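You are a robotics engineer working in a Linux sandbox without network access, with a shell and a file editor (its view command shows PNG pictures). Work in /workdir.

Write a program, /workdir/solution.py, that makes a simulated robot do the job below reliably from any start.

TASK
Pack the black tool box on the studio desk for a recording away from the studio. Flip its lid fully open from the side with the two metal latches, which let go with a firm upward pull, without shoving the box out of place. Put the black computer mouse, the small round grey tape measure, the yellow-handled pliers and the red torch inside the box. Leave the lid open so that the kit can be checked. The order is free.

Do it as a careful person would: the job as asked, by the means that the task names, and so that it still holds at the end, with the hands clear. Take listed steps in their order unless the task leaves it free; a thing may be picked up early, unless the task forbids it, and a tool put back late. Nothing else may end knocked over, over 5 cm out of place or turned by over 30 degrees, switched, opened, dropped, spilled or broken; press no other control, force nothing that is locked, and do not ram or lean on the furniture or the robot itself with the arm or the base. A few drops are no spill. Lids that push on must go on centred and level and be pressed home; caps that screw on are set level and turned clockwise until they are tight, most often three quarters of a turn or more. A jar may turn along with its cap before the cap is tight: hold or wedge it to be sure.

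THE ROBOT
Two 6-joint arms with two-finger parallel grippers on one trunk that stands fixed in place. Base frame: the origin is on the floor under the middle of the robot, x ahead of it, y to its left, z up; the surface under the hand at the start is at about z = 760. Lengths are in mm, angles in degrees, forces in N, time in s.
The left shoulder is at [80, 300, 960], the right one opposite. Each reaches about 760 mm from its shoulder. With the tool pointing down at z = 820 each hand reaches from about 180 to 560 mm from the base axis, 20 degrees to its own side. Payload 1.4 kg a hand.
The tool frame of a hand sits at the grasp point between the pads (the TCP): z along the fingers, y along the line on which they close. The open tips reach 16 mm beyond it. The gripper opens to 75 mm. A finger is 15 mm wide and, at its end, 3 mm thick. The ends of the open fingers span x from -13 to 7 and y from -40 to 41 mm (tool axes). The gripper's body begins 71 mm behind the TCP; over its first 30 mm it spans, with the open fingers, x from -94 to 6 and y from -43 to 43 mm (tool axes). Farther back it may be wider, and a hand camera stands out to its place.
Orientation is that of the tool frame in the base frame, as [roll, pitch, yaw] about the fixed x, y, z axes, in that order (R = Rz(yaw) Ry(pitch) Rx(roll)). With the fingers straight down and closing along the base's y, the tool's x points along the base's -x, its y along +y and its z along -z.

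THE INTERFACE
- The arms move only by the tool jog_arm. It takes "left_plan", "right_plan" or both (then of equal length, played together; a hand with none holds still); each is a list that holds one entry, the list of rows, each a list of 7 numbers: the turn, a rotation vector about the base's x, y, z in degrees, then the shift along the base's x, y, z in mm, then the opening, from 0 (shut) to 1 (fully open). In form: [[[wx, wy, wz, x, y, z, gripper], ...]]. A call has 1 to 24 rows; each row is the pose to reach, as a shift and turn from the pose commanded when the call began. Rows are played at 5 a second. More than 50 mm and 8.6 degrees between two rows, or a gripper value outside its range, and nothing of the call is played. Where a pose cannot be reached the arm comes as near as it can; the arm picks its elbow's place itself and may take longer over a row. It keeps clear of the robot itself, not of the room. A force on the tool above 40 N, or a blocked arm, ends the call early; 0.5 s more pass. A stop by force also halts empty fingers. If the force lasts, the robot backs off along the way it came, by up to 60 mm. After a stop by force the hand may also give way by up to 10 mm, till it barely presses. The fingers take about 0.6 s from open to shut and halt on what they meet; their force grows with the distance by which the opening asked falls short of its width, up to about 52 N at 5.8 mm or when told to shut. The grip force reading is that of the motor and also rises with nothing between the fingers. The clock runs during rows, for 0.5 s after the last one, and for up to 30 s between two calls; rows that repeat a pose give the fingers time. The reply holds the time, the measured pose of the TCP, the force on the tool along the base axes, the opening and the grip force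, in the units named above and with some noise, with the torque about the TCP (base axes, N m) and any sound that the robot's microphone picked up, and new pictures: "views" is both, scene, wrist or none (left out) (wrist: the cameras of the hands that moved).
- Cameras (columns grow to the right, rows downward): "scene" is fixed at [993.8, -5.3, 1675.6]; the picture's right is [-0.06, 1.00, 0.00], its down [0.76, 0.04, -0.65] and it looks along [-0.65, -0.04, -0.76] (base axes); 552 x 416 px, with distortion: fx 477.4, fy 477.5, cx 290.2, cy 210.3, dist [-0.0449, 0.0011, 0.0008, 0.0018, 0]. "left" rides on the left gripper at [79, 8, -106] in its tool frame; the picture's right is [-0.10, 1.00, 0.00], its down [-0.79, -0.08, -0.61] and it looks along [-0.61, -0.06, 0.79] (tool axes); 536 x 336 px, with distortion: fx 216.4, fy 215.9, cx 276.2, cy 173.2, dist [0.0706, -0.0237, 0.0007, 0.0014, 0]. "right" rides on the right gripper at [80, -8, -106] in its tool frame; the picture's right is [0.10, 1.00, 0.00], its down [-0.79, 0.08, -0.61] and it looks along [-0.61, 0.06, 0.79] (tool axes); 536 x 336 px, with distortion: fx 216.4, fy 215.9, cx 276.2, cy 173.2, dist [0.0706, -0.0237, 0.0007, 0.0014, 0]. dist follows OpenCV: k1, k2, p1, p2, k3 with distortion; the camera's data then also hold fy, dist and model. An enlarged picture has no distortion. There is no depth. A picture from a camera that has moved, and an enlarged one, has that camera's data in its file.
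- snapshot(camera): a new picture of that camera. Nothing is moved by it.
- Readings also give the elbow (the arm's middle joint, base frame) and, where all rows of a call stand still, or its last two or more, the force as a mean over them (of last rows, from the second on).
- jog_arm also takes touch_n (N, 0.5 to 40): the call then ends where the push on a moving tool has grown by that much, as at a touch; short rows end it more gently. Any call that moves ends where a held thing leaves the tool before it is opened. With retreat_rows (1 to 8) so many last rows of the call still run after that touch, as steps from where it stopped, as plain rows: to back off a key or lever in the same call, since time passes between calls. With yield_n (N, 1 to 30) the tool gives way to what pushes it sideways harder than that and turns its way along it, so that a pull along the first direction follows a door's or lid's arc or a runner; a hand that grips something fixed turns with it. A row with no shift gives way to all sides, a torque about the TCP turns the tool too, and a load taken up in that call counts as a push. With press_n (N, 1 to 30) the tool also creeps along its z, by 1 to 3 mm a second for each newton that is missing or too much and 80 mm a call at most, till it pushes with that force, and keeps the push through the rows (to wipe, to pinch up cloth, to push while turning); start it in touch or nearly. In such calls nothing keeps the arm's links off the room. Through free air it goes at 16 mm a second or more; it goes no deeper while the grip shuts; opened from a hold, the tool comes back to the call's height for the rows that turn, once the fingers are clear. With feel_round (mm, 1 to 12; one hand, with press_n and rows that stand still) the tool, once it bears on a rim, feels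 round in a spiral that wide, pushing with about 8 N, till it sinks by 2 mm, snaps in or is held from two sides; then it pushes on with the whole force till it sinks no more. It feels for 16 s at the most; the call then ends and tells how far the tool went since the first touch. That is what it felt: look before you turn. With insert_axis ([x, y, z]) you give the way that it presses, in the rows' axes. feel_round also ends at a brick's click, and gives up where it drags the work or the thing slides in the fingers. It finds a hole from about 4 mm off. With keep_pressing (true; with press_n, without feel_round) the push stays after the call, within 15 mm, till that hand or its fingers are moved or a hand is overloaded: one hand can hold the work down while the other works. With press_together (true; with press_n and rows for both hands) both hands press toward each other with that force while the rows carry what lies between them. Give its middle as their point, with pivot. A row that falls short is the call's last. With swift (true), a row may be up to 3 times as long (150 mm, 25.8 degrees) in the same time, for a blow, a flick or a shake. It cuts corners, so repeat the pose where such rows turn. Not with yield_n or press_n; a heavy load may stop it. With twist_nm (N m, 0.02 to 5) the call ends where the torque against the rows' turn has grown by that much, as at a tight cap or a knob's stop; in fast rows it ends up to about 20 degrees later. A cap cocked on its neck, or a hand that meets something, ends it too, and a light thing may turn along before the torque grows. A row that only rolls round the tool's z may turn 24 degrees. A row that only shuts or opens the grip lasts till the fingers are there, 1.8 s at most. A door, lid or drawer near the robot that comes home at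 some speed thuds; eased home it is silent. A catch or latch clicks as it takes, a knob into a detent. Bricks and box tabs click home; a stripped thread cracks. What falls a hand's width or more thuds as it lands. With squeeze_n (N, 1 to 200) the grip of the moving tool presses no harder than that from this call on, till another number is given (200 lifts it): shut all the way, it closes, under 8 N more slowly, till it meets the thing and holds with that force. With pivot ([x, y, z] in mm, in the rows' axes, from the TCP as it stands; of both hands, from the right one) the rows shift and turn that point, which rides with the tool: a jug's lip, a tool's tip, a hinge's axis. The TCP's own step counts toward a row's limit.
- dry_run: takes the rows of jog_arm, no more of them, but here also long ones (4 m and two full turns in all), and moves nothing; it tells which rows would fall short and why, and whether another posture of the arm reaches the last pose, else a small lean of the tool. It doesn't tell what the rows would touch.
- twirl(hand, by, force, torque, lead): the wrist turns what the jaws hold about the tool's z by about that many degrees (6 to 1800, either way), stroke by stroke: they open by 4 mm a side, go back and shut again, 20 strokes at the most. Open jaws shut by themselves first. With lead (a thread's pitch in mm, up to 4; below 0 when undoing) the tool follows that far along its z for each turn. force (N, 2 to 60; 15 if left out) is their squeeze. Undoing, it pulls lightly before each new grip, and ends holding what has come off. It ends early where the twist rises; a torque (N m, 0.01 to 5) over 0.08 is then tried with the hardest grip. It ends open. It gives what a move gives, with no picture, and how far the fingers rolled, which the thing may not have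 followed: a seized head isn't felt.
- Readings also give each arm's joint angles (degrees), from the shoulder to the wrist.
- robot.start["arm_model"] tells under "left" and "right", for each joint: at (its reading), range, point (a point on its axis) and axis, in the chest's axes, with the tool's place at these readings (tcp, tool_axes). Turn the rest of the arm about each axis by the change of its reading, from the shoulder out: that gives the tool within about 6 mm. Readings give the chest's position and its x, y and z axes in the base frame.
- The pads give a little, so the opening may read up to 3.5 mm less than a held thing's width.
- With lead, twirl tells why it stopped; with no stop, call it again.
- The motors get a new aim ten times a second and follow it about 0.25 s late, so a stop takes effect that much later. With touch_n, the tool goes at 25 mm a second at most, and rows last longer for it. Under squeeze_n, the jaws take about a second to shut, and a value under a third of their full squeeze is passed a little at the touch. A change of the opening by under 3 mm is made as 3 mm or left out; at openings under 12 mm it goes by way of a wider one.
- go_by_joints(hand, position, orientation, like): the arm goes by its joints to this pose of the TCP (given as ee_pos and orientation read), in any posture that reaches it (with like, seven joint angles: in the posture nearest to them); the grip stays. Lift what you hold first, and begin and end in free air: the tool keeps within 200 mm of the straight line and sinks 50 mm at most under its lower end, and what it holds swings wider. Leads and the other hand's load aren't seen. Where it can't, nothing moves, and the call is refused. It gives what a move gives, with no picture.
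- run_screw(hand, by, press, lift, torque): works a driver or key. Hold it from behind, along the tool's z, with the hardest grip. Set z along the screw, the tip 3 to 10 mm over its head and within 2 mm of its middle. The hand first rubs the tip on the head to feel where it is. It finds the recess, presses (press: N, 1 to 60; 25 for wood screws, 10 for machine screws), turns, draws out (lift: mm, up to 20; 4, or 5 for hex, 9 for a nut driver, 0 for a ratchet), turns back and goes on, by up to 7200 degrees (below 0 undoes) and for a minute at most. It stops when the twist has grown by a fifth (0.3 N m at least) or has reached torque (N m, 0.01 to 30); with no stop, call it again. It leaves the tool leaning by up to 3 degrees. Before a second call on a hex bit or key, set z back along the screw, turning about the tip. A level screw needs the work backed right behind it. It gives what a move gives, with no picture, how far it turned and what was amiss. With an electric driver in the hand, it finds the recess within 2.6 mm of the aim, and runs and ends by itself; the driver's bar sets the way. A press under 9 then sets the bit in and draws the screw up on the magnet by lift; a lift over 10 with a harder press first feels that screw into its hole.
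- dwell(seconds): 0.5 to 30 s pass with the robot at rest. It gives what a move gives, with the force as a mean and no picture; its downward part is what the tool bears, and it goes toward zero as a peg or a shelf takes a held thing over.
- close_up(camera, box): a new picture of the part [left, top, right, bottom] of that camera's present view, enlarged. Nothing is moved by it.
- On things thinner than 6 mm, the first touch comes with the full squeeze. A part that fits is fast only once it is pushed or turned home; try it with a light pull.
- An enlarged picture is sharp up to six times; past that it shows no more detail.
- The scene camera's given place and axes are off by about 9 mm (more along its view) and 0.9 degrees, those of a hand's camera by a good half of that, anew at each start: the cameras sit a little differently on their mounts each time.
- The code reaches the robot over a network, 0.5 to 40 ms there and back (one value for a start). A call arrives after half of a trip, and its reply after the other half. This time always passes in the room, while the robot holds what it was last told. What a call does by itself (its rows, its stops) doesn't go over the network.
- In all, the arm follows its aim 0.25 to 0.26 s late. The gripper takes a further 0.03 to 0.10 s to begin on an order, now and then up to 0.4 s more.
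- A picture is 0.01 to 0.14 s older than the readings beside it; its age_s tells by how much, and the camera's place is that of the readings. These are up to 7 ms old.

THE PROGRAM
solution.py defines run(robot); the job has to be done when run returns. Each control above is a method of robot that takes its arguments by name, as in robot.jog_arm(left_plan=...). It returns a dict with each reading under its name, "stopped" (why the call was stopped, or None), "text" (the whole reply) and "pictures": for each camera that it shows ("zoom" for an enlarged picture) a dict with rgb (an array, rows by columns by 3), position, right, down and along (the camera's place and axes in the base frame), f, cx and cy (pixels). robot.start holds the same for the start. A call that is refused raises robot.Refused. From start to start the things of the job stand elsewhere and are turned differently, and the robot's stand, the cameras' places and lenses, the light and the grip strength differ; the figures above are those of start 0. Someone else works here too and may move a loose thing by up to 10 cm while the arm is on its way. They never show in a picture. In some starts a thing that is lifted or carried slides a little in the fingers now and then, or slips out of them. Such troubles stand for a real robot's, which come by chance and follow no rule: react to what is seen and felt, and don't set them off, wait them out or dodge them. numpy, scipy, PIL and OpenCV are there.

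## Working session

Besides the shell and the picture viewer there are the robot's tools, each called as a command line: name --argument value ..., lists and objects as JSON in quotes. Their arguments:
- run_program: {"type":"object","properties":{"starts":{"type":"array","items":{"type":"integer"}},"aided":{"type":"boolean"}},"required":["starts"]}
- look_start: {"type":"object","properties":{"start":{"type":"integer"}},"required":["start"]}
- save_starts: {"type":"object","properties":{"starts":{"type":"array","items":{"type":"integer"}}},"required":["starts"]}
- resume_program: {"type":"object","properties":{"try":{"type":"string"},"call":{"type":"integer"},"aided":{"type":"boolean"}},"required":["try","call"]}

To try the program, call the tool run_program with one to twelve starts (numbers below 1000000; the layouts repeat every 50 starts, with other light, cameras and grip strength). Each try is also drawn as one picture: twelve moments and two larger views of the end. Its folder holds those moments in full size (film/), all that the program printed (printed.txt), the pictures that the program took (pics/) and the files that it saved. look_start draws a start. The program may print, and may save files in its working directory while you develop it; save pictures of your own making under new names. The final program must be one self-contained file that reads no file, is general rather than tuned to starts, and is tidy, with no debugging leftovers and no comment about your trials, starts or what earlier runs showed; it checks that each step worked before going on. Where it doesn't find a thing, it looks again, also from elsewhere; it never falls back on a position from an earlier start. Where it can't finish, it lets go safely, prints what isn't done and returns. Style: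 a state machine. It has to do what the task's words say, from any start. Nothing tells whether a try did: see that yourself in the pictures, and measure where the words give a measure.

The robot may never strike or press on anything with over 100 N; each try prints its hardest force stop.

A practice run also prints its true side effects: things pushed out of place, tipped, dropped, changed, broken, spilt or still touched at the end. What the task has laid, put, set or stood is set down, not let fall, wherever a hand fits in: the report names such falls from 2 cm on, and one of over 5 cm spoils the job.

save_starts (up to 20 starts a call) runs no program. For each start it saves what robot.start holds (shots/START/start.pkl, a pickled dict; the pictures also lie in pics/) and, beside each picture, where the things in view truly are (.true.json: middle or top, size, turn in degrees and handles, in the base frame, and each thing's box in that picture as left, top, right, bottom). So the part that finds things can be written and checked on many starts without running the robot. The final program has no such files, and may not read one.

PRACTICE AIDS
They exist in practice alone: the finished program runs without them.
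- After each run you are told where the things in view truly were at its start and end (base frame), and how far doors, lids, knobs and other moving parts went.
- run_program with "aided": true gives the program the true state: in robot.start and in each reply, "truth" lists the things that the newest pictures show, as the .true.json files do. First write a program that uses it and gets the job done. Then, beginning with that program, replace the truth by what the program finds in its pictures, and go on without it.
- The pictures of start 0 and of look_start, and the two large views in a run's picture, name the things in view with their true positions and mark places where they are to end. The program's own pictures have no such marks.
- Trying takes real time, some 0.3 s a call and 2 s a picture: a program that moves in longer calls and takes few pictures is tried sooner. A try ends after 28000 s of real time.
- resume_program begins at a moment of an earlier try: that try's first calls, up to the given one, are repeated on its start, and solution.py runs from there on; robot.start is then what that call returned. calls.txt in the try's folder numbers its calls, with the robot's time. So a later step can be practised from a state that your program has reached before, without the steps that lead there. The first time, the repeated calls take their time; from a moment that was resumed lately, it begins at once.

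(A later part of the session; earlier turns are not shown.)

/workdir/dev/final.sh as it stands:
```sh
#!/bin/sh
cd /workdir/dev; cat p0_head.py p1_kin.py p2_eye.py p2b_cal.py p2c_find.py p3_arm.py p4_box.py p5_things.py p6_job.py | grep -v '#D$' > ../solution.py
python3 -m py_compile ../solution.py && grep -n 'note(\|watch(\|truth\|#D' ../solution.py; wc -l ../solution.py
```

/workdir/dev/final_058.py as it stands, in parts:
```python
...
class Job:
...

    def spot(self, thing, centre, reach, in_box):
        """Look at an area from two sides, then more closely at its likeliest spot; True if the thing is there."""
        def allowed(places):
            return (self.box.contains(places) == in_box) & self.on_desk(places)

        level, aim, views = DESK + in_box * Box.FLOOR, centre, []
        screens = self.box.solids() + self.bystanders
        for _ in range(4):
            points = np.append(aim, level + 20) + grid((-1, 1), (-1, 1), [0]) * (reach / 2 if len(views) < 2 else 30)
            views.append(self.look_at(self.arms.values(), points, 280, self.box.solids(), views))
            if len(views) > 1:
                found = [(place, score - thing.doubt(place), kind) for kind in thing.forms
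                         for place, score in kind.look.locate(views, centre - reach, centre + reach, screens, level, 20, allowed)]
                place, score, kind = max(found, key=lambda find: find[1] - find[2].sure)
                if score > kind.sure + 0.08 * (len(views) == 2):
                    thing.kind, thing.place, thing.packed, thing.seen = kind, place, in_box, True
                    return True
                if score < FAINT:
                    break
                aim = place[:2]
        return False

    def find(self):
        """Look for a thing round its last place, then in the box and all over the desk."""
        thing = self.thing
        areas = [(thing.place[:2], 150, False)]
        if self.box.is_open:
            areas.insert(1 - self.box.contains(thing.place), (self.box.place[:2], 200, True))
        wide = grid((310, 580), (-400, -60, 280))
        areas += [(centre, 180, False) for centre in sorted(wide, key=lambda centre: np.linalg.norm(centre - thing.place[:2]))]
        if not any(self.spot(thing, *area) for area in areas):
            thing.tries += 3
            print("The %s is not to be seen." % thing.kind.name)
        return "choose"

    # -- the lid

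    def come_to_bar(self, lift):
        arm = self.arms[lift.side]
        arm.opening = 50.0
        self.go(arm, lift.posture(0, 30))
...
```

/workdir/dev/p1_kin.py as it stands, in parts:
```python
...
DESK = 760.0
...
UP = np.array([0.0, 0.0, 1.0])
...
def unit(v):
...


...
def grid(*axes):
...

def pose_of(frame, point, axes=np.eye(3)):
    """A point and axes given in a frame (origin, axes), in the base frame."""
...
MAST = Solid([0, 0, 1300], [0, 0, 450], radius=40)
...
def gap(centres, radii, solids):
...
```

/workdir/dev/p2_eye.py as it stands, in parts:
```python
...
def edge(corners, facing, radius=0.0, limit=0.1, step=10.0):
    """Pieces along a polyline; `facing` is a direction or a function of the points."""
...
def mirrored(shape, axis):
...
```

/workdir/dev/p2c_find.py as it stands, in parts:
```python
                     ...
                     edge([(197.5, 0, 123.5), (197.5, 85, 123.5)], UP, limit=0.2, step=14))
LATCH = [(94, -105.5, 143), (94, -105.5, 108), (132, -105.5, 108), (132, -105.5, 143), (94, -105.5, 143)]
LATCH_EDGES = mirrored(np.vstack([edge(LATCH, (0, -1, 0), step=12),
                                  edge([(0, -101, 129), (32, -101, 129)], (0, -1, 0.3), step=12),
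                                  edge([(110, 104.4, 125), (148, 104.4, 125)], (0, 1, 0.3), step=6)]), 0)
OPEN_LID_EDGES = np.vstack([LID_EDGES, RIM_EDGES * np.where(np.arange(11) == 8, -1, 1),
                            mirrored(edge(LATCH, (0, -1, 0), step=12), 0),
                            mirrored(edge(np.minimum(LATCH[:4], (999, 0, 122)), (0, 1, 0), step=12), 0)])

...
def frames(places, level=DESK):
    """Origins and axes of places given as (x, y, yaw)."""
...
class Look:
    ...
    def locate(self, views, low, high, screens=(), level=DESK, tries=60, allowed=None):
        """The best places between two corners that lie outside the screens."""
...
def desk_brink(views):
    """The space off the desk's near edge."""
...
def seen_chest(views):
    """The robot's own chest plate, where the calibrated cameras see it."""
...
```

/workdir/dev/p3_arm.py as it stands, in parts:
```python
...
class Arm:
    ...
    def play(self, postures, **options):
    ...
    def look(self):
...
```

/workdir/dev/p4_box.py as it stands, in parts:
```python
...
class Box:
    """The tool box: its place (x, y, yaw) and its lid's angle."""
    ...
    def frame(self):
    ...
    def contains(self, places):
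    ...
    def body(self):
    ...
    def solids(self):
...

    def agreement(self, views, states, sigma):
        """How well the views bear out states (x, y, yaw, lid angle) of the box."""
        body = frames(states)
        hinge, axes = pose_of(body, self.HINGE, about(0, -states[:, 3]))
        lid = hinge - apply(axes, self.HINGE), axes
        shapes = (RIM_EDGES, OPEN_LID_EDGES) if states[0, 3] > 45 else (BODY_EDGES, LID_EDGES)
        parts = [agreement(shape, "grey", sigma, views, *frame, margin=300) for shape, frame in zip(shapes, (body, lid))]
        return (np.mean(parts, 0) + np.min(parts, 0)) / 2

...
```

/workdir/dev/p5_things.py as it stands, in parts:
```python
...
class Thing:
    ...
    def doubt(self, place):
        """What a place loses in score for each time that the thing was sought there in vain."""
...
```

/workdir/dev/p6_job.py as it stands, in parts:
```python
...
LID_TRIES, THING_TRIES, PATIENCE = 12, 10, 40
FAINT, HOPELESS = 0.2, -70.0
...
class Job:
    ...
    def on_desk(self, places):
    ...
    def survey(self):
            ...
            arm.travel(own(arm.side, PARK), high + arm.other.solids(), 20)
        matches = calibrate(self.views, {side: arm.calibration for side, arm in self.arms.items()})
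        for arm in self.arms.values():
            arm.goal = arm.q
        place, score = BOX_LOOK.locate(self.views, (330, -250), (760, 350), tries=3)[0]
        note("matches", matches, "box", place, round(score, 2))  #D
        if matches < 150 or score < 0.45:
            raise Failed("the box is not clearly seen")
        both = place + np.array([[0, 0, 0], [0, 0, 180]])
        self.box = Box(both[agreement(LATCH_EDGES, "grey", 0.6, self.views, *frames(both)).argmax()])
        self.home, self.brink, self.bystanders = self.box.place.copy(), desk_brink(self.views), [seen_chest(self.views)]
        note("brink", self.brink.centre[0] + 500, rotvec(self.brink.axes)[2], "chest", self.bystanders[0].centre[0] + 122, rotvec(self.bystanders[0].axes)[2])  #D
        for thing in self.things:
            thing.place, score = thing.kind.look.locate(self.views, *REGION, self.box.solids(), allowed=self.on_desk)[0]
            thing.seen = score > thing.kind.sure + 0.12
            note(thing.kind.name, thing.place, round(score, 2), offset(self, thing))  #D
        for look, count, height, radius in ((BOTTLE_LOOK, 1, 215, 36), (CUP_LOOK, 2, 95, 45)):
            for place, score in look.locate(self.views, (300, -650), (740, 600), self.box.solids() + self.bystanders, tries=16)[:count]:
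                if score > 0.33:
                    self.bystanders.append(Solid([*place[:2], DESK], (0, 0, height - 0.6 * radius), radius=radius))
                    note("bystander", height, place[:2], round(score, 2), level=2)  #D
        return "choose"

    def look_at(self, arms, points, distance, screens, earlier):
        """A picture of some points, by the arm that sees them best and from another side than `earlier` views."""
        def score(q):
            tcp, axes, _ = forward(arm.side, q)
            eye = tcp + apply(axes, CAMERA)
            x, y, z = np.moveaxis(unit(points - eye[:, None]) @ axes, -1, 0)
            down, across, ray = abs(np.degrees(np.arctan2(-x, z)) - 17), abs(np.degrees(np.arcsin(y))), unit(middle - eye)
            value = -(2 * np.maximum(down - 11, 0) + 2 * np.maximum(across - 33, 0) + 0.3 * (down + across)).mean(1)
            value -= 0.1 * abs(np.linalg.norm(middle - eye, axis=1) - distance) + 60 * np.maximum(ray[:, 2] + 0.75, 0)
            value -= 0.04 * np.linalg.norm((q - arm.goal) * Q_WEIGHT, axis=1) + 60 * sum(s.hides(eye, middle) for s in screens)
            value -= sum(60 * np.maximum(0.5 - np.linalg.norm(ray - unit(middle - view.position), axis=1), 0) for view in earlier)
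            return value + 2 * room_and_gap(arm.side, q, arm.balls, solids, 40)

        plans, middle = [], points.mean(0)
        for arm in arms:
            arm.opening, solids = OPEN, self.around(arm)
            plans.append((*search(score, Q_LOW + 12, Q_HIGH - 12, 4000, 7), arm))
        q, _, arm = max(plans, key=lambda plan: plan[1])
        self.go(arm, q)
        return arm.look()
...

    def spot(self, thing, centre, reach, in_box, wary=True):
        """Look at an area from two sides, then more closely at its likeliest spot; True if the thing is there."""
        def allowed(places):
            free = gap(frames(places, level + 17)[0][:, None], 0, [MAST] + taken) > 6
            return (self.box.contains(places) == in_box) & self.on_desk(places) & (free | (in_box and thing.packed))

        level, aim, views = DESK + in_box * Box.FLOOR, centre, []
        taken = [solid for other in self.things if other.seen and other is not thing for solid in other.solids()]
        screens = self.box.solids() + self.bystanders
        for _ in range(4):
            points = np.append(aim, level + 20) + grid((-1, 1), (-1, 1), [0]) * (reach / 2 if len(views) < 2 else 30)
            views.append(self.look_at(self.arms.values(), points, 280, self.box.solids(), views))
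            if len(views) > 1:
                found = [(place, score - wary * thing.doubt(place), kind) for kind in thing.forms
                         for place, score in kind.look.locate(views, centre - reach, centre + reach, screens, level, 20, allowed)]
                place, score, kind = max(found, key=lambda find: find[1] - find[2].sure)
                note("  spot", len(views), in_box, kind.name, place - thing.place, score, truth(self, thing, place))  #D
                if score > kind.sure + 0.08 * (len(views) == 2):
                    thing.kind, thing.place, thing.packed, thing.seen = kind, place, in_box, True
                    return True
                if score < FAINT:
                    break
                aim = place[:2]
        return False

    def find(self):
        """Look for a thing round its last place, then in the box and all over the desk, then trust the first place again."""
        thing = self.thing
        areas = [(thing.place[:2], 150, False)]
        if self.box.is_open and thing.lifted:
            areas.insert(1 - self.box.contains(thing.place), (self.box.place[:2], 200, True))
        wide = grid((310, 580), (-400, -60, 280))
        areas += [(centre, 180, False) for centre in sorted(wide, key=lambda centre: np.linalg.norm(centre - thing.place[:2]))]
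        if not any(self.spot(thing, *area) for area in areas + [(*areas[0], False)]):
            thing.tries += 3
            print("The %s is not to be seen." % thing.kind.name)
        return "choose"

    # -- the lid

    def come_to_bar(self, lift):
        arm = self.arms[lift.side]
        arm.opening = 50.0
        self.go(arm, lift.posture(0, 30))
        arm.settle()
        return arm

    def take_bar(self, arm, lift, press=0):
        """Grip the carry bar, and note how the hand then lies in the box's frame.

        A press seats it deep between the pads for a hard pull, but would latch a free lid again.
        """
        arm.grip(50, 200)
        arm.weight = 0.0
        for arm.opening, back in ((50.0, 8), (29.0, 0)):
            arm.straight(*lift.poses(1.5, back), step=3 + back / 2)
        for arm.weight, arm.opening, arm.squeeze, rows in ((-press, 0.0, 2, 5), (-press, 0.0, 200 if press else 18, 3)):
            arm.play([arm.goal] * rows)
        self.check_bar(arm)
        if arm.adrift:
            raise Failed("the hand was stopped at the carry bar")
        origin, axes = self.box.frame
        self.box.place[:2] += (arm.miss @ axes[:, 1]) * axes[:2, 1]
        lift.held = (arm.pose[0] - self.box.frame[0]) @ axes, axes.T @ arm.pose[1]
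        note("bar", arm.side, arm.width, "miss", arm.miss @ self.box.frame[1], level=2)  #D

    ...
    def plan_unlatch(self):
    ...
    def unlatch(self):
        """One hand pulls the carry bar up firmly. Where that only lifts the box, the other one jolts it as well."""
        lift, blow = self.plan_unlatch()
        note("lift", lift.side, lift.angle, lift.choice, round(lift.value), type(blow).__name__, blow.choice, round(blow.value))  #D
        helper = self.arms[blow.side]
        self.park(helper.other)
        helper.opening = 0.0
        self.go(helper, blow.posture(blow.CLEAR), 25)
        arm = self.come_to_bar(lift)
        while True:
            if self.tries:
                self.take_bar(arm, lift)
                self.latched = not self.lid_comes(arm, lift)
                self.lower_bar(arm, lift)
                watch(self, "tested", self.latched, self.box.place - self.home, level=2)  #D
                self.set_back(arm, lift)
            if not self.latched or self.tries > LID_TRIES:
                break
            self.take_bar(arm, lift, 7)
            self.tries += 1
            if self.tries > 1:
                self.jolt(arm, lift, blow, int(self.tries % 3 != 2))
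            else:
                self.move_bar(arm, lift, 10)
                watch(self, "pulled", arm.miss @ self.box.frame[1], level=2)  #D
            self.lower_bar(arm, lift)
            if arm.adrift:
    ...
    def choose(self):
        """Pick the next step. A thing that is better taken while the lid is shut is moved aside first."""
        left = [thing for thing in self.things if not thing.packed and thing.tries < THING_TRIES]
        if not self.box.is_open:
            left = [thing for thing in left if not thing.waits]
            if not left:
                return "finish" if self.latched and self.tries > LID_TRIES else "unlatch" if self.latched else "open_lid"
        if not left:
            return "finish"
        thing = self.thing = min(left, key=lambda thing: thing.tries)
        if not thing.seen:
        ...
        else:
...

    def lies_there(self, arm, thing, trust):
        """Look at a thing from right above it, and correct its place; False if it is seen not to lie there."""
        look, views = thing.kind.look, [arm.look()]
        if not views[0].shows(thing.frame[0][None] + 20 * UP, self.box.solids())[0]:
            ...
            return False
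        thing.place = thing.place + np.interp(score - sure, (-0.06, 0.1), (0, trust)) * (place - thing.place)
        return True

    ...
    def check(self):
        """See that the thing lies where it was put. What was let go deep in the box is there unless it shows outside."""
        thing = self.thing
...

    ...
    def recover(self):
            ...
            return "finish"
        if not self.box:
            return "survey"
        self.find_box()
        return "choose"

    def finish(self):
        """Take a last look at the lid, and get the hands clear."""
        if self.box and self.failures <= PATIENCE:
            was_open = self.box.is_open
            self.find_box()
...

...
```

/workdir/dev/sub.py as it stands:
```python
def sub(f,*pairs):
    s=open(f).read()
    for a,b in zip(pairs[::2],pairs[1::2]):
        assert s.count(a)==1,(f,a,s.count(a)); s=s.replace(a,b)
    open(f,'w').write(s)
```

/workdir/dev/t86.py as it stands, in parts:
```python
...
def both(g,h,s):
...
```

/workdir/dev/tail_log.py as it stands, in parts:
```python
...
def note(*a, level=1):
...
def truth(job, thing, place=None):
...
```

View /workdir/view/v.png

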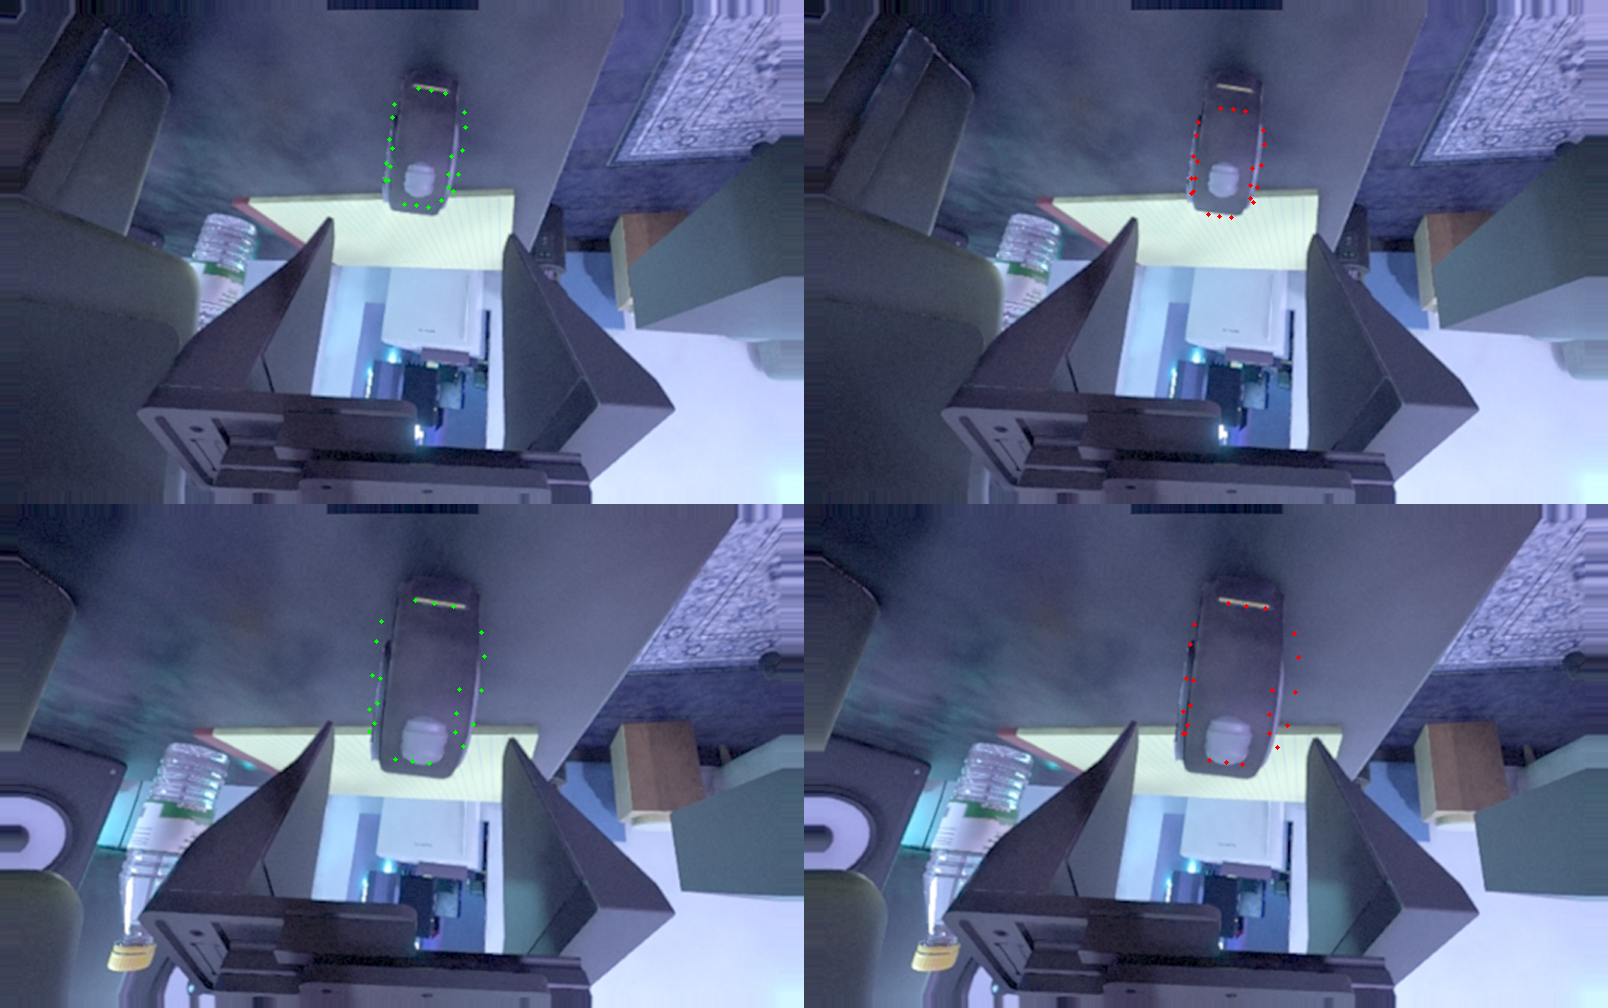

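```bash
cd /workdir/dev; python3 t82.py 067_start63 left 58-69 86-93 112-137 | cut -c1-210; python3 t82.py 067_start57 right 100-118 134-146 | cut -c1-210
```

```text
58 200 3 [0. 0. 0. 0. 0. 0. 0.] [593.5, 96.7, 957.1] [-158.9, -7.1, -97.7] [-5.6, 1.8, 5.3] [-0.03, -0.5, 0.04] 21.8 -0.0 [596.0, 89.0, 822.0]  
59 200 5 [-11. -22.   0.  42. -24. 139.   0.] [593.6, 95.1, 964.4] [-158.7, -7.7, -97.4] [-19.3, 5.8, -20.4] [-0.37, -0.24, -0.07] 21.8 0.0 [592.0, 90.0, 823.0]  
60 14 3 [  3.   9.   0. -11.   6. -64.   0.] [591.1, 97.2, 961.2] [-159.2, -7.3, -97.6] [13.4, -4.7, 1.1] [0.13, 0.2, -0.08] 22.1 -0.0 [592.0, 90.0, 822.0]  
61 14 6 [  2.   0.   0.  -7.   5. -11.   0.] [590.2, 96.6, 960.7] [-157.6, -7.0, -97.9] [8.9, -1.0, 0.9] [-0.05, -0.11, -0.1] 21.9 -0.0 [592.0, 90.0, 822.0]  
62 14 3 [-0.  0.  0.  0.  0.  0.  0.] [590.1, 96.6, 960.5] [-157.6, -7.0, -97.9] [6.7, -1.1, 0.1] [-0.04, 0.05, -0.15] 21.9 -0.0 [592.0, 90.0, 822.0]  
63 200 3 [0. 0. 0. 0. 0. 0. 1.] [597.8, 94.4, 970.7] [-154.9, -7.6, -97.8] [6.0, -0.8, 0.8] [0.07, 0.05, 0.0] 49.9 -0.0 [592.0, 90.0, 822.0]  
64 200 7 [  1.   6.  -1. -10.   6. -14.   1.] [588.4, 97.0, 967.9] [-158.7, -7.5, -97.7] [-3.9, 0.6, -1.9] [0.0, -0.05, 0.05] 49.9 -0.0 [592.0, 90.0, 822.0]  
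65 200 3 [  0.   0.   0.   3.  -1. -10.   0.] [589.9, 95.8, 963.6] [-158.8, -7.4, -97.9] [1.6, -0.5, 1.5] [0.07, 0.05, 0.03] 29.0 -0.0 [592.0, 90.0, 822.0]  
66 2 5 [ 0. -0. -0.  0.  0.  0.  0.] [589.6, 95.5, 961.6] [-159.2, -7.6, -97.9] [-8.1, 1.3, 0.7] [-0.09, -0.16, 0.03] 22.1 -0.0 [592.0, 90.0, 822.0]  
67 18 3 [0. 0. 0. 0. 0. 0. 0.] [589.6, 95.6, 961.6] [-159.0, -7.6, -97.9] [-3.4, 1.2, 0.3] [0.01, -0.18, 0.02] 22.1 -0.0 [592.0, 90.0, 822.0]  
68 18 6 [ -4. -13.  -0.   7.  -8.  59.   0.] [588.2, 94.1, 963.8] [-153.9, -7.8, -98.8] [7.2, -0.9, -5.5] [-0.21, -0.08, 0.02] 21.4 0.0 [592.0, 90.0, 822.0]  
69 18 5 [-1. -3.  0.  1. -1. 14.  0.] [599.7, 86.2, 1024.6] [-143.0, -9.4, -100.5] [-0.7, 1.2, 0.2] [-0.02, -0.01, 0.01] 0.0 -0.0 [592.0, 90.0, 822.0]  STOP

86 18 1 [ 0. -2.  1.  2.  6.  9.  1.] [579.0, 99.9, 987.8] [-160.8, -8.8, -98.0] [5.4, -1.9, 1.2] [-0.01, 0.02, -0.01] 49.8 -0.0 [592.0, 90.0, 822.0]  
87 18 1 [ 0. -0. -0. -3. -3.  2.  1.] [577.5, 98.0, 992.3] [-160.4, -8.9, -98.1] [6.7, -2.1, 1.6] [-0.01, 0.0, -0.01] 49.8 -0.0 [592.0, 90.0, 822.0]  
88 18 1 [ 1.  1. -0. -2.  2. -2.  1.] [575.8, 99.4, 990.4] [-160.7, -8.3, -98.4] [-5.0, 2.0, -2.4] [-0.05, -0.08, -0.01] 49.8 -0.0 [592.0, 90.0, 822.0]  
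89 200 3 [0. 0. 0. 0. 0. 0. 1.] [576.1, 99.9, 990.5] [-160.7, -8.2, -98.3] [0.2, -0.1, -1.3] [-0.07, -0.04, 0.03] 49.8 -0.0 [592.0, 90.0, 822.0]  
90 200 7 [ -0.  -1.   0.   8.  -4. -17.   1.] [582.1, 97.9, 978.7] [-159.6, -8.4, -98.5] [3.2, -0.3, 1.0] [0.02, 0.02, -0.05] 49.8 -0.0 [592.0, 90.0, 822.0]  
91 200 3 [  0.   1.   0.   3.  -1. -20.   0.] [585.0, 96.8, 966.6] [-160.0, -8.2, -98.0] [-2.5, 1.3, -0.9] [0.0, -0.01, 0.01] 28.8 -0.0 [592.0, 90.0, 822.0]  
92 2 5 [0. 0. 0. 0. 0. 0. 0.] [585.2, 96.8, 967.5] [-159.7, -8.3, -98.1] [1.9, 0.5, 3.0] [0.07, 0.01, 0.01] 17.8 -0.0 [593.0, 90.0, 822.0]  
93 18 3 [0. 0. 0. 0. 0. 0. 0.] [581.9, 96.1, 970.7] [-160.3, -8.4, -98.4] [-11.1, 4.0, -2.8] [0.0, 0.02, 0.0] 0.0 -0.0 [593.0, 90.0, 822.0]  

112 18 1 [-1. -1.  0. -0.  2.  8.  1.] [583.3, 98.8, 993.3] [-158.9, -7.9, -98.6] [-10.0, 2.5, -4.0] [0.01, -0.07, 0.03] 49.8 -0.0 [593.0, 90.0, 822.0]  
113 18 1 [ 1.  0.  1. -0.  2. -3.  1.] [583.2, 100.0, 992.0] [-158.9, -7.5, -98.3] [7.9, -2.2, 3.7] [-0.01, 0.07, -0.06] 49.8 -0.0 [593.0, 90.0, 822.0]  
114 200 3 [0. 0. 0. 0. 0. 0. 1.] [583.1, 99.8, 991.7] [-159.0, -7.5, -98.3] [3.2, -0.6, 2.1] [-0.07, -0.02, -0.05] 49.8 -0.0 [593.0, 90.0, 822.0]  
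115 200 6 [ -0.  -1.  -0.   5.  -5. -18.   1.] [587.3, 96.7, 973.6] [-158.5, -7.7, -98.3] [-4.6, 1.0, -2.0] [0.0, -0.07, -0.03] 49.8 -0.0 [593.0, 90.0, 822.0]  
116 200 3 [  0.   1.  -0.   3.  -2. -20.   0.] [589.7, 95.5, 959.2] [-159.2, -7.3, -98.3] [-6.9, 2.0, -1.3] [-0.04, 0.03, 0.0] 28.8 -0.0 [593.0, 90.0, 822.0]  
117 2 5 [-0.  0.  0.  0.  0.  0.  0.] [591.5, 95.0, 958.7] [-158.8, -7.4, -98.3] [-2.4, 0.1, -0.7] [0.03, -0.01, 0.01] 22.2 -0.0 [593.0, 90.0, 822.0]  
118 18 3 [0. 0. 0. 0. 0. 0. 0.] [591.6, 94.9, 958.7] [-158.8, -7.4, -98.2] [-6.0, 1.4, 0.0] [-0.09, -0.2, 0.04] 22.1 -0.0 [593.0, 90.0, 822.0]  
119 18 6 [ -4. -12.  -0.   9.  -9.  61.   0.] [590.5, 94.0, 960.9] [-154.0, -7.2, -98.5] [1.4, 0.7, -7.7] [-0.21, -0.16, -0.07] 21.6 0.0 [593.0, 90.0, 822.0]  
120 18 5 [-1. -3.  0.  1. -1. 14.  0.] [590.0, 94.2, 961.4] [-152.5, -6.8, -98.5] [10.4, -1.6, -6.2] [-0.13, -0.08, 0.04] 21.4 0.0 [593.0, 90.0, 822.0]  
121 18 5 [-1. -2. -0.  1. -1.  8.  0.] [589.4, 94.6, 961.5] [-152.3, -6.8, -98.5] [9.0, -2.5, -6.2] [-0.1, -0.07, 0.01] 21.4 0.0 [592.0, 91.0, 822.0]  
122 18 5 [-0. -0.  0. -0.  0.  0.  0.] [588.3, 94.9, 961.8] [-152.3, -6.7, -98.5] [10.6, -1.9, -6.0] [-0.06, -0.06, -0.04] 21.4 0.0 [591.0, 91.0, 822.0]  
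123 14 2 [  2.   5.   1.   2.   2. -39.   0.] [588.4, 95.1, 959.7] [-152.7, -6.4, -98.4] [-5.1, 2.0, -5.2] [-0.1, 0.01, -0.03] 21.4 0.0 [591.0, 91.0, 822.0]  
124 14 11 [  2.   9.  -1. -11.   6. -23.   0.] [588.8, 96.8, 960.2] [-157.0, -6.9, -98.0] [-7.7, 1.4, -4.0] [-0.04, -0.18, 0.09] 21.8 -0.0 [591.0, 91.0, 822.0]  
125 14 3 [ 0. -0.  0.  0.  0.  0.  0.] [588.8, 96.8, 960.2] [-157.0, -6.9, -98.0] [-7.0, 1.8, -4.0] [0.04, -0.26, 0.15] 21.8 -0.0 [591.0, 91.0, 822.0]  
126 200 3 [0. 0. 0. 0. 0. 0. 1.] [594.0, 91.9, 974.8] [-154.9, -8.2, -98.8] [2.2, -0.2, 0.3] [0.06, 0.0, 0.06] 49.8 -0.0 [591.0, 91.0, 822.0]  
127 200 8 [ 2.  4. -0. -7.  6. -6.  1.] [585.8, 96.3, 971.1] [-159.1, -7.4, -98.8] [-5.9, 1.6, -3.1] [0.0, -0.03, 0.06] 49.8 -0.0 [591.0, 91.0, 822.0]  
128 200 3 [  0.   0.   0.   3.  -2. -10.   0.] [588.9, 95.2, 964.6] [-158.9, -7.6, -98.8] [-3.6, 0.9, -0.4] [0.04, 0.05, 0.03] 28.8 -0.0 [591.0, 91.0, 822.0]  
129 2 5 [  4.   7.  -0. -18.   9. -38.   0.] [589.4, 96.6, 956.6] [-159.9, -7.2, -98.4] [0.2, -0.4, 6.3] [0.06, -0.03, 0.1] 22.2 -0.0 [591.0, 91.0, 822.0]  
130 200 3 [0. 0. 0. 0. 0. 0. 0.] [589.3, 96.2, 956.6] [-159.9, -7.2, -98.3] [0.2, -0.9, 4.9] [0.02, -0.17, 0.19] 21.9 -0.0 [591.0, 91.0, 822.0]  
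131 None -  [589.3, 96.2, 956.6] [-159.9, -7.2, -98.3] [0.3, -0.8, 6.5] [-0.03, -0.21, 0.17] 21.9 -0.0 [591.0, 91.0, 822.0]  
132 None -  [589.3, 96.2, 956.6] [-159.9, -7.2, -98.3] [0.3, -0.2, 5.9] [-0.01, -0.22, 0.17] 21.9 -0.0 [591.0, 91.0, 822.0]  
133 None 4 [ -9. -25.   0.  33. -18.  99.   0.] [566.1, 104.4, 963.4] [-155.9, -6.5, -98.3] [-7.0, 3.0, -2.1] [0.16, -0.18, 0.15] 21.8 2.3 [572.0, 102.0, 822.0]  STOP
134 snapshot (2.3, [572.0, 102.0, 822.0])
135 None -  [566.1, 104.5, 963.4] [-155.9, -6.5, -98.3] [-3.3, 3.0, -0.4] [0.06, -0.15, -0.02] 21.8 2.3 [572.0, 102.0, 822.0]  
136 14 2 [-4. -7. -0. 13. -8. 43.  0.] [566.2, 104.0, 965.4] [-155.8, -6.7, -98.3] [-1.1, 1.0, -6.3] [-0.01, -0.33, -0.03] 21.9 2.5 [572.0, 102.0, 822.0]  
137 14 7 [  2.   7.  -1.  -2.  -5. -34.   0.] [566.5, 103.5, 964.1] [-158.8, -6.4, -98.0] [-6.5, 3.9, -1.2] [0.07, -0.26, -0.03] 22.1 2.2 [572.0, 102.0, 822.0]  

100 14 2 [ -2.   4.  -2.   4.  -4. -41.   0.] [563.3, -18.8, 969.3] [152.2, -12.9, 97.1] [0.0, -2.1, -4.6] [0.01, 0.09, 0.12] 22.1 0.0 [573.0, -31.0, 822.0]  
101 14 13 [ -2.  10.   2.  -8.  -7. -27.   0.] [564.6, -21.2, 968.3] [157.6, -13.3, 96.2] [-8.8, -2.7, -4.8] [0.1, -0.22, -0.26] 22.4 -0.0 [573.0, -31.0, 822.0]  
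102 14 3 [-0. -0. -0.  0.  0.  0.  0.] [564.7, -21.2, 968.4] [157.6, -13.3, 96.2] [-7.4, -2.5, -5.0] [0.07, -0.27, -0.31] 22.4 -0.0 [573.0, -31.0, 822.0]  
103 200 2 [-0. -2. -2.  2. -4. 10.  0.] [565.0, -21.3, 969.4] [157.4, -13.5, 96.0] [8.5, 3.8, -0.8] [-0.05, 0.07, 0.0] 22.1 -0.0 [573.0, -31.0, 822.0]  
104 200 10 [ -2.   6.   2. -11.  25. -29.   0.] [564.8, -15.3, 967.2] [160.0, -11.9, 95.3] [-7.9, -7.1, -0.6] [0.08, -0.07, 0.1] 22.1 -0.0 [574.0, -30.0, 822.0]  
105 200 2 [ 0. -1.  1. -3. 13. -0.  0.] [565.3, -8.1, 967.7] [159.7, -11.9, 95.4] [0.7, -4.7, 3.7] [-0.12, 0.35, 0.11] 22.1 -0.0 [575.0, -23.0, 822.0]  
106 200 2 [ 0. -0.  1. -3.  8. -0.  0.] [565.3, -1.8, 967.6] [159.1, -11.7, 95.8] [1.7, -5.0, 2.9] [-0.19, 0.38, 0.01] 22.1 -0.0 [575.0, -18.0, 822.0]  
107 200 2 [-0.  0.  0. -3.  4.  0.  0.] [565.3, -0.5, 967.6] [159.1, -11.7, 95.8] [-1.5, -6.7, 4.7] [-0.23, 0.29, -0.02] 22.1 -0.0 [575.0, -17.0, 822.0]  
108 200 2 [ -3.  -0.  -4.  14. -32.   0.   0.] [566.5, -3.3, 967.3] [159.6, -11.0, 95.3] [-12.2, -5.7, -3.3] [0.05, -0.44, -0.24] 22.1 -0.0 [575.0, -17.0, 822.0]  
109 200 3 [0. 0. 0. 0. 0. 0. 1.] [570.8, -1.7, 969.3] [158.5, -11.2, 95.3] [3.6, 1.2, 2.5] [-0.06, 0.08, 0.03] 50.1 -0.0 [575.0, -17.0, 822.0]  
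110 200 4 [ 3. -1.  1. -2. -5. 15.  1.] [563.9, -2.6, 969.4] [159.4, -13.3, 96.0] [6.8, 3.4, 0.7] [0.0, -0.03, -0.09] 50.1 -0.0 [575.0, -17.0, 822.0]  
111 200 3 [ -1.   1.  -0.   2.   3. -20.   0.] [564.4, -0.7, 965.2] [159.4, -13.4, 96.3] [-9.1, -3.4, -3.2] [-0.1, -0.02, 0.01] 29.1 -0.0 [575.0, -17.0, 822.0]  
112 2 5 [ -5.   6.  -0. -15. -13. -41.   0.] [566.8, -0.0, 962.3] [159.0, -13.6, 96.2] [4.1, 1.9, 9.1] [-0.06, 0.03, -0.02] 22.4 -0.0 [575.0, -17.0, 822.0]  
113 200 3 [-0.  0.  0.  0.  0.  0.  0.] [566.8, -0.3, 962.1] [159.1, -13.6, 96.1] [-4.6, -2.2, 5.5] [0.01, -0.22, -0.07] 22.1 -0.0 [575.0, -17.0, 822.0]  
114 None -  [566.7, -0.3, 962.1] [159.1, -13.6, 96.1] [-3.3, -1.4, 5.6] [0.17, -0.18, 0.0] 22.1 -0.0 [575.0, -17.0, 822.0]  
115 None -  [566.8, -0.3, 962.1] [159.1, -13.6, 96.1] [-2.6, -1.1, 6.4] [0.01, -0.13, -0.06] 22.1 -0.0 [575.0, -17.0, 822.0]  
116 None 4 [ 10. -24.   0.  26.  25. 107.   0.] [570.8, 6.5, 1007.2] [142.7, -15.5, 99.8] [-0.1, 0.0, -0.3] [-0.01, 0.04, 0.0] 0.0 2.4 [608.0, -27.0, 822.0]  STOP
117 snapshot (2.4, [608.0, -27.0, 822.0])
118 None -  [570.8, 6.5, 1007.2] [142.7, -15.5, 99.8] [0.1, 0.2, 0.1] [0.01, 0.0, 0.01] 0.0 2.4 [608.0, -27.0, 822.0]  

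134 None -  [299.7, -437.1, 1096.4] [-175.5, 27.5, 156.7] [1.7, 0.0, 1.5] [0.06, 0.01, -0.02] 74.5 2.4 [608.0, -27.0, 822.0]  
135 200 22 [  55.    4.  -55.  290.  408. -107.    1.] [587.3, -34.5, 989.3] [157.4, -17.9, 94.6] [-10.8, -5.1, -3.9] [-0.06, -0.05, -0.01] 49.6 2.4 [608.0, -27.0, 822.0]  
136 200 3 [0. 0. 0. 0. 0. 0. 1.] [587.2, -34.2, 989.4] [157.4, -17.9, 94.7] [-7.2, -2.6, -2.3] [-0.05, -0.02, 0.03] 49.6 2.4 [608.0, -27.0, 822.0]  
137 200 6 [ -1.  -1.  -0.   4.   6. -21.   1.] [592.8, -28.1, 972.3] [156.8, -17.5, 94.6] [8.8, 1.1, 5.4] [-0.08, 0.15, 0.04] 49.6 2.3 [608.0, -27.0, 822.0]  
138 200 3 [ 0. -0. -0.  3.  3. -6.  0.] [595.0, -26.4, 970.3] [156.2, -17.6, 94.9] [-2.7, -1.7, 0.9] [-0.02, 0.04, 0.06] 28.6 2.4 [608.0, -27.0, 822.0]  
139 2 5 [0. 0. 0. 0. 0. 0. 0.] [595.5, -26.2, 968.9] [156.1, -17.6, 95.0] [5.1, 1.5, 4.5] [-0.1, 0.1, 0.05] 22.7 2.2 [608.0, -27.0, 822.0]  
140 18 3 [0. 0. 0. 0. 0. 0. 0.] [595.4, -26.2, 968.9] [156.1, -17.6, 95.1] [2.6, -0.5, 3.5] [-0.03, 0.11, 0.17] 22.4 2.3 [608.0, -27.0, 822.0]  
141 18 6 [  5. -13.   1.   4.   8.  75.   0.] [592.8, -26.2, 975.8] [151.1, -16.9, 97.0] [6.4, 2.4, -5.3] [0.09, -0.08, 0.11] 22.4 3.6 [608.0, -27.0, 822.0]  
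142 18 5 [ 1. -5. -0. -3.  2. 20.  0.] [586.9, -25.4, 983.8] [147.5, -15.5, 97.7] [8.3, 3.2, -6.0] [-0.02, -0.08, 0.06] 22.1 7.9 [608.0, -27.0, 822.0]  
143 18 5 [ 1. -6. -1. -6.  2. 19.  0.] [577.5, -27.5, 986.5] [144.0, -13.6, 98.0] [0.2, -0.2, -0.9] [0.09, -0.05, -0.02] 22.1 11.4 [605.0, -28.0, 822.0]  STOP
144 14 3 [ 4. -8.  1. 11.  9. 51.  0.] [578.7, -27.2, 988.3] [143.4, -13.6, 98.2] [4.2, 2.4, -4.2] [0.0, -0.02, -0.02] 22.1 10.8 [605.0, -28.0, 822.0]  
145 14 22 [  0.  16.   1.  10.  -4. -50.   0.] [592.2, -30.2, 972.4] [154.5, -16.1, 95.5] [-2.5, -0.5, -2.6] [-0.24, -0.07, 0.0] 22.4 2.4 [605.0, -28.0, 822.0]  
146 14 3 [0. 0. 0. 0. 0. 0. 0.] [592.0, -29.7, 972.2] [154.5, -16.1, 95.6] [-6.4, -2.6, -4.4] [-0.23, -0.19, 0.03] 22.4 2.4 [605.0, -28.0, 822.0]  
```

```bash
cd /workdir/dev; export OMP_NUM_THREADS=1 OPENBLAS_NUM_THREADS=1; cat > /tmp/e.py <<'E'
from sub import sub
sub('p2c_find.py',
'''LATCH_EDGES = mirrored(np.vstack([edge(LATCH, (0, -1, 0), step=12),
                                  edge([(0, -101, 129), (32, -101, 129)], (0, -1, 0.3), step=12),
                                  edge([(110, 104.4, 125), (148, 104.4, 125)], (0, 1, 0.3), step=6)]), 0)
''','''HINGE = [(110, 107, 121), (110, 107, 128), (148, 107, 128), (148, 107, 121), (110, 107, 121)]
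FITTING_EDGES = mirrored(np.vstack([edge(np.roll(LATCH[:4], 2, 0), (0, -1, 0), step=6), edge(HINGE, (0, 1, 0), step=6)]), 0)
''')
s=open('p2c_find.py').read()
s=s.replace('''LATCH = [(94, -105.5, 143), (94, -105.5, 108), (132, -105.5, 108), (132, -105.5, 143), (94, -105.5, 143)]''',
'''LATCH = [(94, -105.5, 108), (94, -105.5, 143), (132, -105.5, 143), (132, -105.5, 108), (94, -105.5, 108)]''')
s=s.replace('edge(np.roll(LATCH[:4], 2, 0), (0, -1, 0), step=6)','edge(LATCH[:4], (0, -1, 0), step=6)')
s=s.replace('edge(np.minimum(LATCH[:4], (999, 0, 122)), (0, 1, 0), step=12)','edge(np.minimum(LATCH[2:] + LATCH[1:2], (999, 0, 122)), (0, 1, 0), step=12)')
open('p2c_find.py','w').write(s)
sub('p6_job.py',
'''        both = place + np.array([[0, 0, 0], [0, 0, 180]])
        self.box = Box(both[agreement(LATCH_EDGES, "grey", 0.6, self.views, *frames(both)).argmax()])
        self.home, self.brink, self.bystanders = self.box.place.copy(), desk_brink(self.views), [seen_chest(self.views)]
''','''        self.box, self.brink, self.bystanders = Box(place), desk_brink(self.views), [seen_chest(self.views)]
''',
'''                    note("bystander", height, place[:2], round(score, 2), level=2)  #D
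        return "choose"

    def look_at(self, arms, points, distance, screens, earlier):
        """A picture of some points, by the arm that sees them best and from another side than `earlier` views."""
''','''                    note("bystander", height, place[:2], round(score, 2), level=2)  #D
        return "find_latches"

    def find_latches(self):
        """Look the box's long sides in the face till it is clear which has the latches and which the hinges."""
        boxes, views = [Box(self.box.place + (0, 0, yaw)) for yaw in (0, 180)], []
        for _ in range(3):
            for box in boxes:
                points, facing = pose_of(box.frame, grid((-130, 130), [-108], [135]))[0], -box.frame[1][:, 1]
                if facing[0] < 0.5:
                    views.append(self.look_at(self.arms.values(), points, 300, box.body(), views, facing))
            scores = [box.fittings(self.views) + box.fittings(views) for box in boxes]
            note("fittings", boxes[0].place, *[box.fittings(v) for v in (self.views, views) for box in boxes])  #D
            if np.ptp(scores) > 0.3:
                break
        self.box = boxes[np.argmax(scores)]
        self.home = self.box.place.copy()
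        return "choose"

    def look_at(self, arms, points, distance, screens, earlier, facing=UP):
        """A picture of some points on a face, by the arm that sees them best and from another side than `earlier` views."""
''',
'60 * np.maximum(ray[:, 2] + 0.75, 0)','60 * np.maximum(ray @ facing + 0.75, 0)',
'''        if not self.box:
            return "survey"
''','''        if self.home is None:
            return "find_latches" if self.box else "survey"
''',
'''        if self.box and self.failures <= PATIENCE:
''','''        if self.failures <= PATIENCE:
''')
s=open('p6_job.py').read()
a=s.index('    def spot('); b=s.index('    # -- the lid')
s=s[:a]+'''    def spot(self, thing, centre, reach, in_box):
        """Look at an area from two sides, then more closely at its likeliest spot.

        Returns by how much the best find there passes for the thing, and its form and place.
        """
        def allowed(places):
            free = gap(frames(places, level + 17)[0][:, None], 0, [MAST] + taken) > 6
            return (self.box.contains(places) == in_box) & self.on_desk(places) & (free | (in_box and thing.packed))

        level, aim, views = DESK + in_box * Box.FLOOR, centre, []
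        taken = [solid for other in self.things if other.seen and other is not thing for solid in other.solids()]
        screens = self.box.solids() + self.bystanders
        for _ in range(4):
            points = np.append(aim, level + 20) + grid((-1, 1), (-1, 1), [0]) * (reach / 2 if len(views) < 2 else 30)
            views.append(self.look_at(self.arms.values(), points, 280, self.box.solids(), views))
            if len(views) > 1:
                finds = [(score - kind.sure - thing.doubt(place), kind, place) for kind in thing.forms
                         for place, score in kind.look.locate(views, centre - reach, centre + reach, screens, level, 20, allowed)]
                margin, kind, place = max(finds, key=lambda find: find[0])
                note("  spot", len(views), in_box, kind.name, place - thing.place, margin + kind.sure, truth(self, thing, place))  #D
                if margin > 0.08 * (len(views) == 2) or margin + kind.sure < FAINT:
                    break
                aim = place[:2]
        return margin, kind, place

    def seek(self, thing, areas):
        """Search areas (centre, reach, in the box, handicap), the likeliest first, and take the best find; False if none will do."""
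        finds = []
        for centre, reach, in_box, handicap in areas:
            margin, kind, place = self.spot(thing, centre, reach, in_box)
            finds.append((margin - handicap, kind, place, in_box))
            if margin - handicap > 0.1 * (len(finds) > 1):
                break
        margin, kind, place, in_box = max(finds, key=lambda find: find[0])
        thing.seen = margin + thing.doubt(place) > 0
        if thing.seen:
            thing.kind, thing.place, thing.packed = kind, place, in_box
        return thing.seen

    def find(self):
        """Look for a thing round its last place, then all over the desk, and in the box if it may have fallen in."""
        thing, last = self.thing, self.thing.place[:2]
        wide = sorted(grid((310, 580), (-400, -60, 280)), key=lambda centre: np.linalg.norm(centre - last))
        areas = [(last, 150, False, 0)] + [(centre, 180, False, 0) for centre in wide]
        if self.box.is_open and thing.lifted:
            over = self.box.contains(thing.place)
            areas.insert(0 if over else len(areas), (self.box.place[:2], 200, True, 0 if over else 0.1))
        if not self.seek(thing, areas):
            thing.tries += 3
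            print("The %s is not to be seen." % thing.kind.name)
        return "choose"

'''+s[b:]
open('p6_job.py','w').write(s)
sub('p6_job.py',
'''        thing = self.thing
        if not self.spot(thing, thing.place[:2], 70, thing.packed) and thing.packed:
            self.spot(thing, self.box.place[:2], 200, True) or self.spot(thing, self.box.place[:2], 330, False)
        return "choose"
''','''        thing, middle = self.thing, self.box.place[:2]
        further = [(middle, 200, True, 0.04), (middle, 330, False, 0.12)] if thing.packed else []
        self.seek(thing, [(thing.place[:2], 70, thing.packed, 0)] + further)
        return "choose"
''',
'''unless it shows outside."""''','''unless it clearly shows outside."""''',
'''    def take_bar(self, arm, lift, press=0):
        """Grip the carry bar, and note how the hand then lies in the box's frame.

        A press seats it deep between the pads for a hard pull, but would latch a free lid again.
        """
''','''    def take_bar(self, arm, lift, firmly=False):
        """Grip the carry bar with the fingertips down on the lid, and note how the hand then lies in the box's frame.

        A firm press seats it deep between the pads for a hard pull, but would latch a free lid again.
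        """
''',
'''        for arm.weight, arm.opening, arm.squeeze, rows in ((-press, 0.0, 2, 5), (-press, 0.0, 200 if press else 18, 3)):
            arm.play([arm.goal] * rows)
''','''        arm.weight, arm.opening = -7.0 if firmly else -2.5, 0.0
        for arm.squeeze, rows in ((2, 5), (200 if firmly else 18, 3)):
            arm.play([arm.goal] * rows)
''',
'self.take_bar(arm, lift, 7)','self.take_bar(arm, lift, firmly=True)',
'''        thing.place = thing.place + np.interp(score - sure, (-0.06, 0.1), (0, trust)) * (place - thing.place)
''','''        shift, ray = place - thing.place, unit(thing.frame[0] + 20 * UP - views[0].position) * (1, 1, 0)
        thing.place = thing.place + np.interp(score - sure, (-0.06, 0.1), (0, trust)) * (shift - (shift @ ray) * ray)
''',
'''        """Look at a thing from right above it, and correct its place; False if it is seen not to lie there."""
''','''        """Look at a thing from over it; False if it is seen not to lie there.

        Its place is corrected across the line of sight only, since one picture tells little along it.
        """
''',
'''                return "finish" if self.latched and self.tries > LID_TRIES else "unlatch" if self.latched else "open_lid"
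''','''                astray = np.linalg.norm(self.box.place[:2] - self.home[:2]) > 35 and self.tries < LID_TRIES
                return "finish" if self.tries > LID_TRIES + 3 else "unlatch" if self.latched or astray else "open_lid"
''',
'''        lift, blow = self.plan_unlatch()
''','''        self.tries += 0.1 * bool(self.tries)
        lift, blow = self.plan_unlatch()
''')
sub('p4_box.py',
'''    def agreement(self, views, states, sigma):
''','''    def fittings(self, views):
        """How well the views bear out the latches on the shut box's front and the hinges on its back."""
        return agreement(FITTING_EDGES, "grey", 0.6, views, *frames(self.place + grid((-3, 0, 3), (-3, 0, 3), [0]))).max()

    def agreement(self, views, states, sigma):
''')
E
PYTHONPATH=. python3 /tmp/e.py; grep -n "LATCH\|HINGE" p2c_find.py; grep -n "self.tries" p6_job.py
```

```text
70:LATCH = [(94, -105.5, 108), (94, -105.5, 143), (132, -105.5, 143), (132, -105.5, 108), (94, -105.5, 108)]
71:HINGE = [(110, 107, 121), (110, 107, 128), (148, 107, 128), (148, 107, 121), (110, 107, 121)]
72:FITTING_EDGES = mirrored(np.vstack([edge(LATCH[:4], (0, -1, 0), step=6), edge(HINGE, (0, 1, 0), step=6)]), 0)
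74:                            mirrored(edge(LATCH, (0, -1, 0), step=12), 0),
75:                            mirrored(edge(np.minimum(LATCH[2:] + LATCH[1:2], (999, 0, 122)), (0, 1, 0), step=12), 0)])
32:        self.latched, self.tries, self.failures, self.returns = True, 0, 0, 0
142:                self.home = self.home if self.tries else box.place.copy()
331:        self.tries += 0.1 * bool(self.tries)
340:            if self.tries:
346:            if not self.latched or self.tries > LID_TRIES:
349:            self.tries += 1
350:            if self.tries > 1:
351:                self.jolt(arm, lift, blow, int(self.tries % 3 != 2))
458:                astray = np.linalg.norm(self.box.place[:2] - self.home[:2]) > 35 and self.tries < LID_TRIES
459:                return "finish" if self.tries > LID_TRIES + 3 else "unlatch" if self.latched or astray else "open_lid"
```

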